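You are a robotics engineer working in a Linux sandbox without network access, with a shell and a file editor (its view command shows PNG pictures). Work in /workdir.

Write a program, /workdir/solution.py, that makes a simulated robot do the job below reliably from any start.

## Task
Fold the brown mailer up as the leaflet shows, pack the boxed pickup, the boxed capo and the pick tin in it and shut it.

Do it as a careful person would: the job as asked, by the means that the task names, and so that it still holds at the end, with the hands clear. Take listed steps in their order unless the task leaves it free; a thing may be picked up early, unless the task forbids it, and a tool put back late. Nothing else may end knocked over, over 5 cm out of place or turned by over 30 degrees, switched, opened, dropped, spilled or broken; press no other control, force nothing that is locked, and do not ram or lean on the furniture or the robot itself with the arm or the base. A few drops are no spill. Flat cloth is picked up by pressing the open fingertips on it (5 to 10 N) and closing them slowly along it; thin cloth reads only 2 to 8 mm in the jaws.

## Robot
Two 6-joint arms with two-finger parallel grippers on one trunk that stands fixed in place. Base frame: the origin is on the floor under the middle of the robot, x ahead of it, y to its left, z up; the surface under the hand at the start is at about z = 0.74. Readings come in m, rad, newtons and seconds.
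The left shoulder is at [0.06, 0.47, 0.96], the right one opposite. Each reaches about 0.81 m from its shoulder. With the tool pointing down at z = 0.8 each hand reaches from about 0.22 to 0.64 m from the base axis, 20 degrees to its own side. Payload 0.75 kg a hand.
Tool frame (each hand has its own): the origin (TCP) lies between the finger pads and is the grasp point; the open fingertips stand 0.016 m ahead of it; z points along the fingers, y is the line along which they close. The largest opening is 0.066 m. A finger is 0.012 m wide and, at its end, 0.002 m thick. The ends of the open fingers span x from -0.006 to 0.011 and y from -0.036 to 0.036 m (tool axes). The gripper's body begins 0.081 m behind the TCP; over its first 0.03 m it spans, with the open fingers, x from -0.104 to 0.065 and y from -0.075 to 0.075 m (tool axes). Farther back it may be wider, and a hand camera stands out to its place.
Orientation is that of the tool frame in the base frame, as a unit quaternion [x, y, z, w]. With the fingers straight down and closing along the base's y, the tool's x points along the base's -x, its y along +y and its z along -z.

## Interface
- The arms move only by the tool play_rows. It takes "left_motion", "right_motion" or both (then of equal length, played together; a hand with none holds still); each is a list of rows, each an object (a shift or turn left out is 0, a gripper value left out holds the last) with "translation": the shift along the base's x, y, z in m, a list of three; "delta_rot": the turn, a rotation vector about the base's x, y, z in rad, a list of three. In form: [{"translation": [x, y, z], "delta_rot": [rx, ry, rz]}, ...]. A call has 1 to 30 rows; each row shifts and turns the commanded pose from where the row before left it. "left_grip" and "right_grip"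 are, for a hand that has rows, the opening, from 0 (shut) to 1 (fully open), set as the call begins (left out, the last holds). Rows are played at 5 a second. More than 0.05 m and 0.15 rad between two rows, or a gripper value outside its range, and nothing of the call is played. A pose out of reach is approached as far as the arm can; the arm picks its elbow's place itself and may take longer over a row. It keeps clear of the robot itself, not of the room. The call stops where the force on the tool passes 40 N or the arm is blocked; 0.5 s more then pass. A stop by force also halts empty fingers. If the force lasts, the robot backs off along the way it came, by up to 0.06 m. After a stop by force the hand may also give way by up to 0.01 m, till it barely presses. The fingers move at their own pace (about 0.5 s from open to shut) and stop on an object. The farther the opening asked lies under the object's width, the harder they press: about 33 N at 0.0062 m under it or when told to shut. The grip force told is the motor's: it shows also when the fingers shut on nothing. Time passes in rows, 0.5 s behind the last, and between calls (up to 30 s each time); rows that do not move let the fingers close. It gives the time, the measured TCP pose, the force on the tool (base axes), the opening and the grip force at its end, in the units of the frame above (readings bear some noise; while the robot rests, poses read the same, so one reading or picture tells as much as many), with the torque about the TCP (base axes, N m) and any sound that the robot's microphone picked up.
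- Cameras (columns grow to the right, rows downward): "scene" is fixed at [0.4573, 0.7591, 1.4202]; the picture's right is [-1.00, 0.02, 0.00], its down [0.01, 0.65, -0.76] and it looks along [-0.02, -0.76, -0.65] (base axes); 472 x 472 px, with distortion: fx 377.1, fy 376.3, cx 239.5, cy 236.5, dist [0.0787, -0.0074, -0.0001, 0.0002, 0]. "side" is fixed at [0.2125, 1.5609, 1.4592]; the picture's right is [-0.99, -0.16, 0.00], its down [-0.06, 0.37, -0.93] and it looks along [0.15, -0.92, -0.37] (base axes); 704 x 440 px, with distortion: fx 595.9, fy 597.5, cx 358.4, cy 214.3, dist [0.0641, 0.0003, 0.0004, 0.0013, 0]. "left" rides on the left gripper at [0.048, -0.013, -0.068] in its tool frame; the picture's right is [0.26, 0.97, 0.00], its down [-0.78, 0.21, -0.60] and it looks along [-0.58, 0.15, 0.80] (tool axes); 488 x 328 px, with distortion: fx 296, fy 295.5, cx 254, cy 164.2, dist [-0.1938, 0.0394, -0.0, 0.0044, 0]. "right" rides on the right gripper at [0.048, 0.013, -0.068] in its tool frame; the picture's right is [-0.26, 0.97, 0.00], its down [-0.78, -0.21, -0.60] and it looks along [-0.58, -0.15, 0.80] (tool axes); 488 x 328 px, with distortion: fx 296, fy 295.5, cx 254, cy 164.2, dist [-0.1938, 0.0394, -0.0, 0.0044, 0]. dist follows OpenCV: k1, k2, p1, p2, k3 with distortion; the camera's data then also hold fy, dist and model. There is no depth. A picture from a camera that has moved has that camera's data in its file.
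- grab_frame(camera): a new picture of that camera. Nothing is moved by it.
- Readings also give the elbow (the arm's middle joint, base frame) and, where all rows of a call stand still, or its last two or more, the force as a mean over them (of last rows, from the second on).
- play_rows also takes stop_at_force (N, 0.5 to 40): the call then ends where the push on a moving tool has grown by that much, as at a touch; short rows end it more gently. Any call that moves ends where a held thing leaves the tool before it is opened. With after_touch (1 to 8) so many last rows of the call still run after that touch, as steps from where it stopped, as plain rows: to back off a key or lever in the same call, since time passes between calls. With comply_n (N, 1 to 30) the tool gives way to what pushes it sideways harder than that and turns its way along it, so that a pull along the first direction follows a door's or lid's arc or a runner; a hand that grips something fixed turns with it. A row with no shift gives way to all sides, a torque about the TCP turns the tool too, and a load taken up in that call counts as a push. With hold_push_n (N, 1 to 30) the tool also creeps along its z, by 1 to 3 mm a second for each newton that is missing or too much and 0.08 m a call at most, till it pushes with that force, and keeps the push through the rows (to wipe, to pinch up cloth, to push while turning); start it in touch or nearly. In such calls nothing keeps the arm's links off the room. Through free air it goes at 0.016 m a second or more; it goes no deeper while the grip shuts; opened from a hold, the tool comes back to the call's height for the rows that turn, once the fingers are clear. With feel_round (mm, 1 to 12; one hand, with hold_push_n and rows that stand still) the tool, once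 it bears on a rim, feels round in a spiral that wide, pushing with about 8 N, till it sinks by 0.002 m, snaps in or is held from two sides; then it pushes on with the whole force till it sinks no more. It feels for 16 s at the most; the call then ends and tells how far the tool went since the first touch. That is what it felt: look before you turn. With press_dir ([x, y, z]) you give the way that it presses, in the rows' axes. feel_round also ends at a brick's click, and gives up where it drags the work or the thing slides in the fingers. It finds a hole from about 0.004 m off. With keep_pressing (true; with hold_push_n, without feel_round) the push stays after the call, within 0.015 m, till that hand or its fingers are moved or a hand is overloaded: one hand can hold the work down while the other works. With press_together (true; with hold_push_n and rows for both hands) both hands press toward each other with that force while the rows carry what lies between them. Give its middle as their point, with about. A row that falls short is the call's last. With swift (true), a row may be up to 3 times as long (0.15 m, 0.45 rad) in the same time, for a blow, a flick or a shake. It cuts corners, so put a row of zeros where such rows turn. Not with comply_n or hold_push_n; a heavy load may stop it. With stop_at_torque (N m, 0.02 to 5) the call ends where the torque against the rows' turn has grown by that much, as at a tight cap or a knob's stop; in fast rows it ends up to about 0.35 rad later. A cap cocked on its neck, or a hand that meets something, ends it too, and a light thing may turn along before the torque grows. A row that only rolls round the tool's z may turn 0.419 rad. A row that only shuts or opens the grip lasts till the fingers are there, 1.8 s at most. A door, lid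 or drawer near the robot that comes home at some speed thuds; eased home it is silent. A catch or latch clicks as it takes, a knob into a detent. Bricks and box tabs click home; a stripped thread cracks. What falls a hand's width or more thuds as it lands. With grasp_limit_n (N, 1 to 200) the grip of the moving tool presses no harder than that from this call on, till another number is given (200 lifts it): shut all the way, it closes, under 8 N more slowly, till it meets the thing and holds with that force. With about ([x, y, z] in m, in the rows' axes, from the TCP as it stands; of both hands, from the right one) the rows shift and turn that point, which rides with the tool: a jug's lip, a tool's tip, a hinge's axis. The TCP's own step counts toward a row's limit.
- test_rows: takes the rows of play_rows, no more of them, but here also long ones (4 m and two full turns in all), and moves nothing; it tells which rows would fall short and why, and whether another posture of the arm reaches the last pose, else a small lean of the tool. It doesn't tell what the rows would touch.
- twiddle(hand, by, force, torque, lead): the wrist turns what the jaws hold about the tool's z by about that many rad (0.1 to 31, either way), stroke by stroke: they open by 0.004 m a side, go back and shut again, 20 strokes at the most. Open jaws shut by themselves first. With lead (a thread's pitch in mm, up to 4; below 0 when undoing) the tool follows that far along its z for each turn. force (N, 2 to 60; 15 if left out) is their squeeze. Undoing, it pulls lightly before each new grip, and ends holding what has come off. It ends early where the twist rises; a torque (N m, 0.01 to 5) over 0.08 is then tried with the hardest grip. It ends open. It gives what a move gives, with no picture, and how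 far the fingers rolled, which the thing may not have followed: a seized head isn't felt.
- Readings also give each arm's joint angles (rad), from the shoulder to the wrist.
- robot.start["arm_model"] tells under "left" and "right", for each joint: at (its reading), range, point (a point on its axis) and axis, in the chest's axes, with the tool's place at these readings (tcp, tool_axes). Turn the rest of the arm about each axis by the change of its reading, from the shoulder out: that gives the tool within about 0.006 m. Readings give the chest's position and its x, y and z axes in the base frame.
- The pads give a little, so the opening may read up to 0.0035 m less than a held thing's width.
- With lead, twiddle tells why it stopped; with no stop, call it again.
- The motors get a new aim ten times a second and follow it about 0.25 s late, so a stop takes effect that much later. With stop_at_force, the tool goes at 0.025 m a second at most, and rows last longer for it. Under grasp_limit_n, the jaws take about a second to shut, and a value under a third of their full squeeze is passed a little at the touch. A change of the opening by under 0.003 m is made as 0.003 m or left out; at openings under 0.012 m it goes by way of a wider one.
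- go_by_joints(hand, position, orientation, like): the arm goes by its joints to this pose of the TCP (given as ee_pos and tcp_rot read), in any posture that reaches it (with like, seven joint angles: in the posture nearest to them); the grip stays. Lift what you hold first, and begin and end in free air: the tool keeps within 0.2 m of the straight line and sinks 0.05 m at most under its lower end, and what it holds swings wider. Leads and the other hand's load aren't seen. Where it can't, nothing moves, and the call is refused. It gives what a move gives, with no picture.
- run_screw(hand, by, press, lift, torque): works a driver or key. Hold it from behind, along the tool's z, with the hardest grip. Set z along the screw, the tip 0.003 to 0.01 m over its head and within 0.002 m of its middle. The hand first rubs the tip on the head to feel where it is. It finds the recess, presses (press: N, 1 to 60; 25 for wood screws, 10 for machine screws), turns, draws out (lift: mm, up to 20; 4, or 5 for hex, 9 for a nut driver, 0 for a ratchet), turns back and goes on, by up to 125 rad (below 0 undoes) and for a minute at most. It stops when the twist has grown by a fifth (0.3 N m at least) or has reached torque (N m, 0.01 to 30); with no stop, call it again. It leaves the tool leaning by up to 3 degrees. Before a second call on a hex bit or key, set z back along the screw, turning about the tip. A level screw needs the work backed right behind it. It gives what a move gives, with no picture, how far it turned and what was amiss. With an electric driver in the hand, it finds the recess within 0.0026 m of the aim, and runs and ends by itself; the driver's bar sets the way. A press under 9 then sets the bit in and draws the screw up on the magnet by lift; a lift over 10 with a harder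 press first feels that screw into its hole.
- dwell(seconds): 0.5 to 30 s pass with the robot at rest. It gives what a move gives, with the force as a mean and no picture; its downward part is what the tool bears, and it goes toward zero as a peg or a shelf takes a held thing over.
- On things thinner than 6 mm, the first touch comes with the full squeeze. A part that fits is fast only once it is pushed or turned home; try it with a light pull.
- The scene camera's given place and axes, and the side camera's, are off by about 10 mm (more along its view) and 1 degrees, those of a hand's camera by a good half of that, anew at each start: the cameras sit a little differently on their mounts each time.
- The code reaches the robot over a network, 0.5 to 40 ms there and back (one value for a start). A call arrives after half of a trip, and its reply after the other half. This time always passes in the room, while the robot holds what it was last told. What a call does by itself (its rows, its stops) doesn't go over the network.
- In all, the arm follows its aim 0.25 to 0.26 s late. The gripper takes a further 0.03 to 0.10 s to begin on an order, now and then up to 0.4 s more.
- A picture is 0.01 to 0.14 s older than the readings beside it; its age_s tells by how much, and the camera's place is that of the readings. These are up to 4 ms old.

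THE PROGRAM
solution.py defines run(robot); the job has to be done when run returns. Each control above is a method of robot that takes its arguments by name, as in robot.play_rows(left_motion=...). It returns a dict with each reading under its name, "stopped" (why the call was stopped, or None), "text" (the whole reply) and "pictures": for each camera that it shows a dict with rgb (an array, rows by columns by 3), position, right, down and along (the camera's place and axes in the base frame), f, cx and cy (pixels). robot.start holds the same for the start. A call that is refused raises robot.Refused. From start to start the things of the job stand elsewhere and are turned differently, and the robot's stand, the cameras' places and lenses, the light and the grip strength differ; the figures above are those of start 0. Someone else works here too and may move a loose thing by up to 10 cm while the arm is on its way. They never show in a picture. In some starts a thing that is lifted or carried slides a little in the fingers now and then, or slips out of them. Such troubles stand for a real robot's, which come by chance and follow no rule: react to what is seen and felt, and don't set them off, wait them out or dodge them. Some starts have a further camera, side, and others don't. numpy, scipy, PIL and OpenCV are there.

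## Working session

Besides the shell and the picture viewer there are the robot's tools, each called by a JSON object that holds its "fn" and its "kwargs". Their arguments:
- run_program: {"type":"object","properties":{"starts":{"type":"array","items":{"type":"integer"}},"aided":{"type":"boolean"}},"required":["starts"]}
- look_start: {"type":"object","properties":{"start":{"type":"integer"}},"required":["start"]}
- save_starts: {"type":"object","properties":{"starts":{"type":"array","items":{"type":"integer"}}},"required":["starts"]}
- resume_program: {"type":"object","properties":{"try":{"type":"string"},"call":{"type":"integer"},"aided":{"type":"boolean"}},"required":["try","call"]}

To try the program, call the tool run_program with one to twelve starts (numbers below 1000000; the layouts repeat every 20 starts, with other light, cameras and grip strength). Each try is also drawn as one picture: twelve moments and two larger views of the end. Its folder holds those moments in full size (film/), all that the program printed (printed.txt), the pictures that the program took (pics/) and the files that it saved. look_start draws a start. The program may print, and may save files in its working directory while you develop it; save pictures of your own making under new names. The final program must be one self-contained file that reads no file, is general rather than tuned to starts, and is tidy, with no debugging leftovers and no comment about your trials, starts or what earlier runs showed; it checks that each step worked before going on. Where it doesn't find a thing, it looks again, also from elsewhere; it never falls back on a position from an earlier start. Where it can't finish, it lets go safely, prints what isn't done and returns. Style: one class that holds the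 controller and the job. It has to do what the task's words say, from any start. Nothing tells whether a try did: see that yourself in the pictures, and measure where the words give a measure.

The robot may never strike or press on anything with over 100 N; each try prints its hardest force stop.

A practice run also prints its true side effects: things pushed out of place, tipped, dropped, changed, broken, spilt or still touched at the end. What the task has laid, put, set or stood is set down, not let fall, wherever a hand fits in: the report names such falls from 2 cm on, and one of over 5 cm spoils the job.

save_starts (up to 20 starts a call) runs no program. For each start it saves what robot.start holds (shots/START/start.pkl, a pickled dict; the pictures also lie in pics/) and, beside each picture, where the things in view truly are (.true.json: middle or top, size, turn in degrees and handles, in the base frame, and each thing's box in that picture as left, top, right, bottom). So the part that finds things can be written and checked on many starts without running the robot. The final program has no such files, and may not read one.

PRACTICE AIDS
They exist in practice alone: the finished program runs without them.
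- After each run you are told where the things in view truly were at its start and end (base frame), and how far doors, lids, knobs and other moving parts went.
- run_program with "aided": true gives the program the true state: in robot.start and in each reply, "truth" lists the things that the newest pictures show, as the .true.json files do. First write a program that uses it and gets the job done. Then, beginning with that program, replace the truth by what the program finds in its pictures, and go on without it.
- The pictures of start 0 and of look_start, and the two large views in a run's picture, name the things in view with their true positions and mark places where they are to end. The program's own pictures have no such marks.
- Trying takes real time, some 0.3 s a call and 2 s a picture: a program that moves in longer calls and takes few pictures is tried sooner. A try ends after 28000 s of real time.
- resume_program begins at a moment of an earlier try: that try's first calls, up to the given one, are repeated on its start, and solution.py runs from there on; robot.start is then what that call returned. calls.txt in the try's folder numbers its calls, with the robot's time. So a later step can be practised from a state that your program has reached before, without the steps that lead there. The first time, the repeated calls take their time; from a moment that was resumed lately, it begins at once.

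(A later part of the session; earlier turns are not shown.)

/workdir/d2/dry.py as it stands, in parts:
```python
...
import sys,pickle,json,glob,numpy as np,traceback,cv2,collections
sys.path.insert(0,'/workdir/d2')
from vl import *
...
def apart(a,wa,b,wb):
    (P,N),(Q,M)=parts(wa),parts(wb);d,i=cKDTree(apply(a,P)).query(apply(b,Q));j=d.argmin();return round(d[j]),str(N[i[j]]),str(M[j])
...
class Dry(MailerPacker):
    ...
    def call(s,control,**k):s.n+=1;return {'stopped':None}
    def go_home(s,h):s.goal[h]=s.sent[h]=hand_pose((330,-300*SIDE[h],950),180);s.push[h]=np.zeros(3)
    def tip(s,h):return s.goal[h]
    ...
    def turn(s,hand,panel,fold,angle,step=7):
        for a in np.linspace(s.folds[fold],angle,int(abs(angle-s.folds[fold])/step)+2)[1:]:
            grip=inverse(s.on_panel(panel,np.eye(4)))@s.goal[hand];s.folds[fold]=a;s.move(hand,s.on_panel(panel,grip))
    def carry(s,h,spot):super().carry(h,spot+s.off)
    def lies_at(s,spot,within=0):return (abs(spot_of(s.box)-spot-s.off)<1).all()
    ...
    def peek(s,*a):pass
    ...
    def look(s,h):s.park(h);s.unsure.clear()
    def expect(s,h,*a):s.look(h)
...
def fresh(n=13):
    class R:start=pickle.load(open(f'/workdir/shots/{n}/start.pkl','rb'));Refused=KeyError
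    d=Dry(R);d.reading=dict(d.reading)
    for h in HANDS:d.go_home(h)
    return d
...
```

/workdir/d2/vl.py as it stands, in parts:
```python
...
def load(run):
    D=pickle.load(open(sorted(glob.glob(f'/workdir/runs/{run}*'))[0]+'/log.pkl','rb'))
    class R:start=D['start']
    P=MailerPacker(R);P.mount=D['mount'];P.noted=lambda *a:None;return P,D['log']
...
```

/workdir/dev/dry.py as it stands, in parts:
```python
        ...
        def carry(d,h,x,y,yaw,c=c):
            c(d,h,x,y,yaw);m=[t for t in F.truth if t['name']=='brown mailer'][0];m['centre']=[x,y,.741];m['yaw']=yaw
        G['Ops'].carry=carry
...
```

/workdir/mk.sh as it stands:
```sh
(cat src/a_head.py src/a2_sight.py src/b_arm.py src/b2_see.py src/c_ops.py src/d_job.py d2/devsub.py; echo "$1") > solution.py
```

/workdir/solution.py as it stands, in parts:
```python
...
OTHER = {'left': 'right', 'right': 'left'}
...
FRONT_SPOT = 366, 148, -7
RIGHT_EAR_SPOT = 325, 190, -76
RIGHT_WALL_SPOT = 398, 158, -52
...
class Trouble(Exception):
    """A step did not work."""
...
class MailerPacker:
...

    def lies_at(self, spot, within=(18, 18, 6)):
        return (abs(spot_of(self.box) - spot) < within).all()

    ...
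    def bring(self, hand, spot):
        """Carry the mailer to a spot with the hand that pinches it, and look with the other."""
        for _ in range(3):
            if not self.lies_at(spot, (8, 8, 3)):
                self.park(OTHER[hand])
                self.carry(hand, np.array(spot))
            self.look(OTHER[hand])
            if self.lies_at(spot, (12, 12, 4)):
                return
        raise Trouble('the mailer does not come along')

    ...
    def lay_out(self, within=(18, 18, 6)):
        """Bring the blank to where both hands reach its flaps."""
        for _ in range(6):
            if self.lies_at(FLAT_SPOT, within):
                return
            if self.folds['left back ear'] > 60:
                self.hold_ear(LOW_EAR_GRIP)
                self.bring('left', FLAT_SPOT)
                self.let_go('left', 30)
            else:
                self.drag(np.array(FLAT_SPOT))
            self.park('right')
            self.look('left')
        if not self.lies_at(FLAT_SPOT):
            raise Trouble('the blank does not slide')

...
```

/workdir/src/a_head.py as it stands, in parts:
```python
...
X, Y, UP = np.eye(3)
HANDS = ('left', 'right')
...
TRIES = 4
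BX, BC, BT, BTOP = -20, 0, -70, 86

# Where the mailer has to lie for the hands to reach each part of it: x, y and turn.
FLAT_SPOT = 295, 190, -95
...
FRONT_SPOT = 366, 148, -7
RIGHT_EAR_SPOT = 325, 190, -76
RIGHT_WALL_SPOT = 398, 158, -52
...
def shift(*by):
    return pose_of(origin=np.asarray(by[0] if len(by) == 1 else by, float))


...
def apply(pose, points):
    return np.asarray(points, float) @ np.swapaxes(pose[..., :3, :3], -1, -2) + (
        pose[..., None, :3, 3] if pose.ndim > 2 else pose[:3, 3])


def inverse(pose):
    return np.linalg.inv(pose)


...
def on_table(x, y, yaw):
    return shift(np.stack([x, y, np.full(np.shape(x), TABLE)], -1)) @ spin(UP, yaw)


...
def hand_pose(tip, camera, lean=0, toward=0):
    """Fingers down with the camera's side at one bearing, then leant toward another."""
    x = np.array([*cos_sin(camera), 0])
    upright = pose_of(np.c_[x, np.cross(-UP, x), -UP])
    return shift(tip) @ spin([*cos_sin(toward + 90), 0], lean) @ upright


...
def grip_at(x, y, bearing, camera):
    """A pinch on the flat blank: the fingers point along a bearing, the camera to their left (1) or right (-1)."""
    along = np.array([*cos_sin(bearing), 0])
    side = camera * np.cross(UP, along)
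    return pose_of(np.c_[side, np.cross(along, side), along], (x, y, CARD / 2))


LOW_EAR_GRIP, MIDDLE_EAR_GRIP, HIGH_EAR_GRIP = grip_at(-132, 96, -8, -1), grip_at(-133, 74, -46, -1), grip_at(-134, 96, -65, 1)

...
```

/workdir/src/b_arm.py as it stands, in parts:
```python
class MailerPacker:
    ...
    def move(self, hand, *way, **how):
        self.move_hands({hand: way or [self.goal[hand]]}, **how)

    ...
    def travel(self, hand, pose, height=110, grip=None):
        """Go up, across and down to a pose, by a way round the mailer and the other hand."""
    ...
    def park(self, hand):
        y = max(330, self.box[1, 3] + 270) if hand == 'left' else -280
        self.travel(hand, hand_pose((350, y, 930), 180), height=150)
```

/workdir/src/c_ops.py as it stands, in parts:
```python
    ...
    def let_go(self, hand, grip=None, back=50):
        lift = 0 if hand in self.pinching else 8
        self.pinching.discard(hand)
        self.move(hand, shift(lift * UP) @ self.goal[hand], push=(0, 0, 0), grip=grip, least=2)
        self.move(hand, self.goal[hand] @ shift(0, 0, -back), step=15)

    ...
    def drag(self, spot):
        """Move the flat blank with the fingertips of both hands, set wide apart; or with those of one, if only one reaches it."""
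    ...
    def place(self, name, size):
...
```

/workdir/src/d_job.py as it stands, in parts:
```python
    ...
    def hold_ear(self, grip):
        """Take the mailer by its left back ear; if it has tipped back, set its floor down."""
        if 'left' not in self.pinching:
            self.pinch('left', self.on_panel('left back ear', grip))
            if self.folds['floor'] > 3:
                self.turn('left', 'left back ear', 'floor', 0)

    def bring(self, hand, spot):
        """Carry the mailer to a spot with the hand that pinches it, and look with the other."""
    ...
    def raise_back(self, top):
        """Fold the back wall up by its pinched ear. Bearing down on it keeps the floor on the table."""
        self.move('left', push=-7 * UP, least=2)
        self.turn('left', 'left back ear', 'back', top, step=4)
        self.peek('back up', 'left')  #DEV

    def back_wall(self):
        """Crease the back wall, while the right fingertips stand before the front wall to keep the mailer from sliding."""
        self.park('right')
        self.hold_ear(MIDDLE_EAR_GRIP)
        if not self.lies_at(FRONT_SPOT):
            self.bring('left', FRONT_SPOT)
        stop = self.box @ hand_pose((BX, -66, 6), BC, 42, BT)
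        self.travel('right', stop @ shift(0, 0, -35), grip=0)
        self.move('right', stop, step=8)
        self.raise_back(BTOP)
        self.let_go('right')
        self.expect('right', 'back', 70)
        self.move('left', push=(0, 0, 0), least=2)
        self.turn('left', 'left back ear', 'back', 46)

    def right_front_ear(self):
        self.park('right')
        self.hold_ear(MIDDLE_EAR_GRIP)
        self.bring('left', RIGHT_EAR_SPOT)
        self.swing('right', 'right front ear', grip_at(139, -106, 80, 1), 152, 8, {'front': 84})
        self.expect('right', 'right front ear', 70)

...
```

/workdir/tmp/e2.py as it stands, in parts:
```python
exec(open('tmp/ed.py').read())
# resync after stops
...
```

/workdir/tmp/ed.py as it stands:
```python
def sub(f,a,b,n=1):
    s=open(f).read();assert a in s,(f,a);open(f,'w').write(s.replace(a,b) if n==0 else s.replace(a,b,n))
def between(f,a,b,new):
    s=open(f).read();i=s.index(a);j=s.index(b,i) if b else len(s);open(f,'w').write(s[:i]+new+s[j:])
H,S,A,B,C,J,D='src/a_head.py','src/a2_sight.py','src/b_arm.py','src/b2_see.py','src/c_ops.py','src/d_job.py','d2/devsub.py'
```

```bash
cd /workdir; cat > tmp/e3.py <<'E'
exec(open('tmp/ed.py').read())
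sub(H,"BX, BC, BT, BTOP = -20, 0, -70, 86\n","")
sub(H,"grip_at(-133, 74, -46, -1)","grip_at(-134, 84, -60, 1)")
sub(H,"RIGHT_EAR_SPOT =","BACK_SPOT = 374, 150, -18\nRIGHT_EAR_SPOT =")
sub(J,"self.move('left', push=-7 * UP, least=2)","self.move('left', push=-10 * UP, least=2)")
sub(J,'''"""Fold the back wall up by its pinched ear. Bearing down on it keeps the floor on the table."""''','''"""Fold the half raised back wall further by its pinched ear; bearing down on it keeps the mailer in place."""''')
between(J,"    def back_wall(","    def right_front_ear(",'''    def back_wall(self):
        """Crease the back wall. At first the right fingertips stand before the front wall, or the mailer would slide along."""
        self.park('right')
        self.hold_ear(MIDDLE_EAR_GRIP)
        self.bring('left', BACK_SPOT)
        stop = self.box @ hand_pose((-65, -67, 7), -90, 42, -50)
        self.travel('right', stop @ shift(0, 0, -35), grip=0)
        self.move('right', stop, step=8)
        self.move('left', push=-3 * UP)
        self.turn('left', 'left back ear', 'back', 56, step=4)
        self.peek('half', 'left', 'right')  #DEV
        self.let_go('right', back=80)
        self.park('right')
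        self.raise_back(86)
        self.expect('right', 'back', 70)
        self.move('left', push=(0, 0, 0), least=2)
        self.turn('left', 'left back ear', 'back', 46)

''')
E
python3 tmp/e3.py; sed -i "s/    def go_home(s,h)/    adrift=set()\n    def go_home(s,h)/" d2/dry.py; python3 d2/dry.py 0 8; for o in "12 12 4" "-12 12 -4" "-12 -12 4" "12 -12 -4"; do echo $o; python3 d2/dry.py 5 8 $o; done
cat > tmp/dr.py <<'E'
import sys;sys.path.insert(0,'/workdir/d2')
from dry import *
d=fresh();rs=np.random.default_rng(1)
for n in range(20):
  f=glob.glob(f'/workdir/shots/{n}/**/*.true.json',recursive=True);T=[t for g in f for t in (lambda j:j if isinstance(j,list) else j.get('things',[]))(json.load(open(g))) if t.get('name')=='brown mailer']
  if not T:print(n,'?',f[:1]);continue
  t=T[0];o=''
  for k in range(3):
    sp=np.array([t['centre'][0]*1000,t['centre'][1]*1000,t['yaw']])+(k>0)*rs.uniform(-1,1,3)*(70,70,15);sp[0]=max(sp[0],240)
    d.box=on_table(*sp);d.rec=[];d.go_home('left');d.go_home('right')
    try:d.drag(np.array(FLAT_SPOT))
    except Trouble as e:o+=f' {sp.round()} {e}';continue
    R=[r for r in d.rec if 'slide' in r['tag']];r=R[-1]
    o+=f" {sp.round()}"+''.join(f" {h[0]}{apply(inverse(r['box']),r['goal'][h][:3,3])[:2].round()}" for h in HANDS if r['goal'][h][2,3]<760)+f" ap{min(apart(r['goal']['left'],0,r['goal']['right'],0)[0] for r in R[::4])}"
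  print(n,o.replace('.',''))
E
python3 tmp/dr.py
```

```text
back_wall/travel~ r   f-:F=10
back_wall l slack 0.03  
back_wall/raise_back l slack 0.03  
right_side/let_go l slack 0.01  
right_side/raise_back l slack 0.02  
right_side/side_wall/roll r   cam:F=3
calls 373
12 12 4
front_wall/push_over r slack -0.03  
right_front_ear/swing r slack -0.13  
right_side/side_wall/roll r slack -0.02  
calls 373
-12 12 -4
back_wall l slack -0.03  
back_wall/raise_back l slack -0.03  
right_side/let_go l slack -0.03  
right_side/raise_back l slack -0.03  
calls 373
-12 -12 4
back_wall/hold_ear/pinch~ l slack -0.01  
back_wall/hold_ear/pinch l slack -0.02  
back_wall l slack -0.04  
back_wall/raise_back l slack -0.04  
right_side/let_go l slack -0.03  
right_side/raise_back l slack -0.03  
calls 373
12 -12 -4
calls 373
0  [ 358  155 -122] l[-140  -25] r[130  95] ap128 [ 421  129 -124] l[-140  -25] r[130  95] ap132 [ 404  142 -121] l[-140   30] r[130  95] ap118
1  [333  91 -62] l[-130   95] r[140  30] ap104 [309 131 -68] l[-130   95] r[140  30] ap115 [326  40 -65] l[-130   95] r[140  30] ap91
2  [291 113 -57] l[-130   95] r[140  30] ap96 [260 111 -43] l[-120  190] r[140  30] ap141 [356 144 -56] l[-130   95] r[140  30] ap118
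3  [265 304 -64] l[-87  95] r[210  30] ap104 [267 250 -60] l[-130   95] r[140  30] ap119 [304 320 -51] l[-0 30] ap360
4  [ 401  320 -100] l[-87  95] r[210  30] ap103 [340 340 -89] l[-70  30] r[210  30] ap90 [414 286 -90] l[-70  30] r[210  30] ap100
5  [307 240 -77] l[-130   95] r[140  30] ap115 [258 285 -72] l[-130   95] r[140  30] ap120 [347 197 -68] l[-130   95] r[140  30] ap118
6  [ 294   84 -115] l[-140   30] r[130  95] ap98 [ 345  137 -116] l[-140   30] r[130  95] ap110 [ 262   15 -111] l[-140   30] r[130  95] ap80
7  [291 181 -77] l[-130   95] r[140  30] ap117 [251 201 -68] l[-130   95] r[140  30] ap117 [356 132 -78] l[-130   95] r[140  30] ap118
8  [367 207 -71] l[-130   95] r[140  30] ap116 [300 231 -58] l[-130   95] r[140  30] ap117 [413 261 -66] l[-140  -25] r[210  30] ap163
9  [ 283   55 -123] l[-140  -25] r[130  95] ap97 [ 329   -6 -113] l[-140   30] r[130  95] ap88 [ 240   38 -128] l[-140  -25] r[ 80 190] ap108
10  [364 234 -77] l[-130   95] r[140  30] ap114 [295 201 -79] l[-130   95] r[140  30] ap119 [309 253 -81] l[-130   95] r[140  30] ap120
11  [ 321  233 -106] l[-140   30] r[130  95] ap133 [372 251 -97] l[-140   30] r[130  95] ap126 [ 299  239 -115] l[-140   30] r[130  95] ap126
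12  [276 172 -61] l[-130   95] r[140  30] ap116 [240 138 -53] l[-80 190] r[140  30] ap110 [304 120 -65] l[-130   95] r[140  30] ap105
13  [318  37 -68] l[-130   95] r[140  30] ap85 [330  85 -61] l[-130   95] r[140  30] ap102 [299  30 -72] l[-130   95] r[140  30] ap75
14  [ 293  119 -103] l[-140   30] r[130  95] ap106 [ 267   93 -101] l[-140   30] r[130  95] ap80 [359 157 -94] l[-140  -25] r[130  95] ap133
15  [264 215 -62] l[-130   95] r[140  30] ap118 [291 215 -75] l[-130   95] r[140  30] ap117 [262 175 -73] l[-130   95] r[140  30] ap114
16  [352 249 -74] l[-130   95] r[140  30] ap120 [390 253 -85] l[-130   95] r[140  30] ap120 [417 235 -80] l[-130   95] r[140  30] ap115
17  [344 147 -72] l[-130   95] r[140  30] ap118 [300 132 -80] l[-130   95] r[140  30] ap113 [392 132 -58] l[-130   95] r[140  30] ap118
18  [ 353  311 -102] l[-140   30] r[140  30] ap109 [326 296 -89] l[-140   30] r[140  30] ap109 [311 379 -94] l[-70  30] r[210  30] ap90
19  [287 144 -56] l[-130   95] r[140  30] ap104 [270 145 -70] l[-130   95] r[140  30] ap112 [286 210 -62] l[-130   95] r[140  30] ap117
```

```bash
cd /workdir; cat > tmp/e4.py <<'E'
exec(open('tmp/ed.py').read())
sub(H,"BACK_SPOT = 374, 150, -18","BACK_SPOT = 380, 150, -19")
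sub(H,"RIGHT_EAR_SPOT = 325, 190, -76","RIGHT_EAR_SPOT = 322, 186, -76")
sub(J,"def lies_at(self, spot, within=(18, 18, 6)):","def lies_at(self, spot, within=(10, 10, 3.5)):")
sub(J,"            if not self.lies_at(spot, (8, 8, 3)):\n                self.park(OTHER[hand])\n                self.carry(hand, np.array(spot))\n            self.look(OTHER[hand])\n            if self.lies_at(spot, (12, 12, 4)):\n                return\n        raise Trouble('the mailer does not come along')",
"            if not self.lies_at(spot, (5, 5, 2)):\n                self.park(OTHER[hand])\n                self.carry(hand, np.array(spot))\n            self.look(OTHER[hand])\n            if self.lies_at(spot, (7, 7, 2.5)):\n                return\n        if not self.lies_at(spot, (14, 14, 5)):\n            raise Trouble('the mailer does not come along')")
sub(J,"        if not self.lies_at(FLAT_SPOT):\n            raise","        if not self.lies_at(FLAT_SPOT, (18, 18, 6)):\n            raise")
E
python3 tmp/e4.py; python3 d2/dry.py 5 8; sh mk.sh; python3 -c "import ast;ast.parse(open('solution.py').read())"
```

```text
back_wall/travel~ r   f-:F=10
right_side/let_go l slack 0.01  
right_side/raise_back l slack 0.02  
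right_side/side_wall/roll r   cam:F=3
calls 373
```

```bash
cd /workdir; ls; wc -l solution.py src/*; cat mk.sh; tail -5 solution.py
```

```text
d2
dev
go.sh
mk.sh
pics
runs
shots
solution.py
src
src_bak1
src_bak2
start0
tmp
  1700 solution.py
   149 src/a2_sight.py
   219 src/a_head.py
   347 src/b2_see.py
   256 src/b_arm.py
   357 src/c_ops.py
   283 src/d_job.py
  3311 total
(cat src/a_head.py src/a2_sight.py src/b_arm.py src/b2_see.py src/c_ops.py src/d_job.py d2/devsub.py; echo "$1") > solution.py
    finally:
        say('last done:', done, f'cpu {time.process_time():.0f}')
        pickle.dump(dict(log=d.log, mount=d.mount, start=d.start0), open('log.pkl', 'wb'))
RESUME = None; UNTIL = 99; TRIES = 3
```

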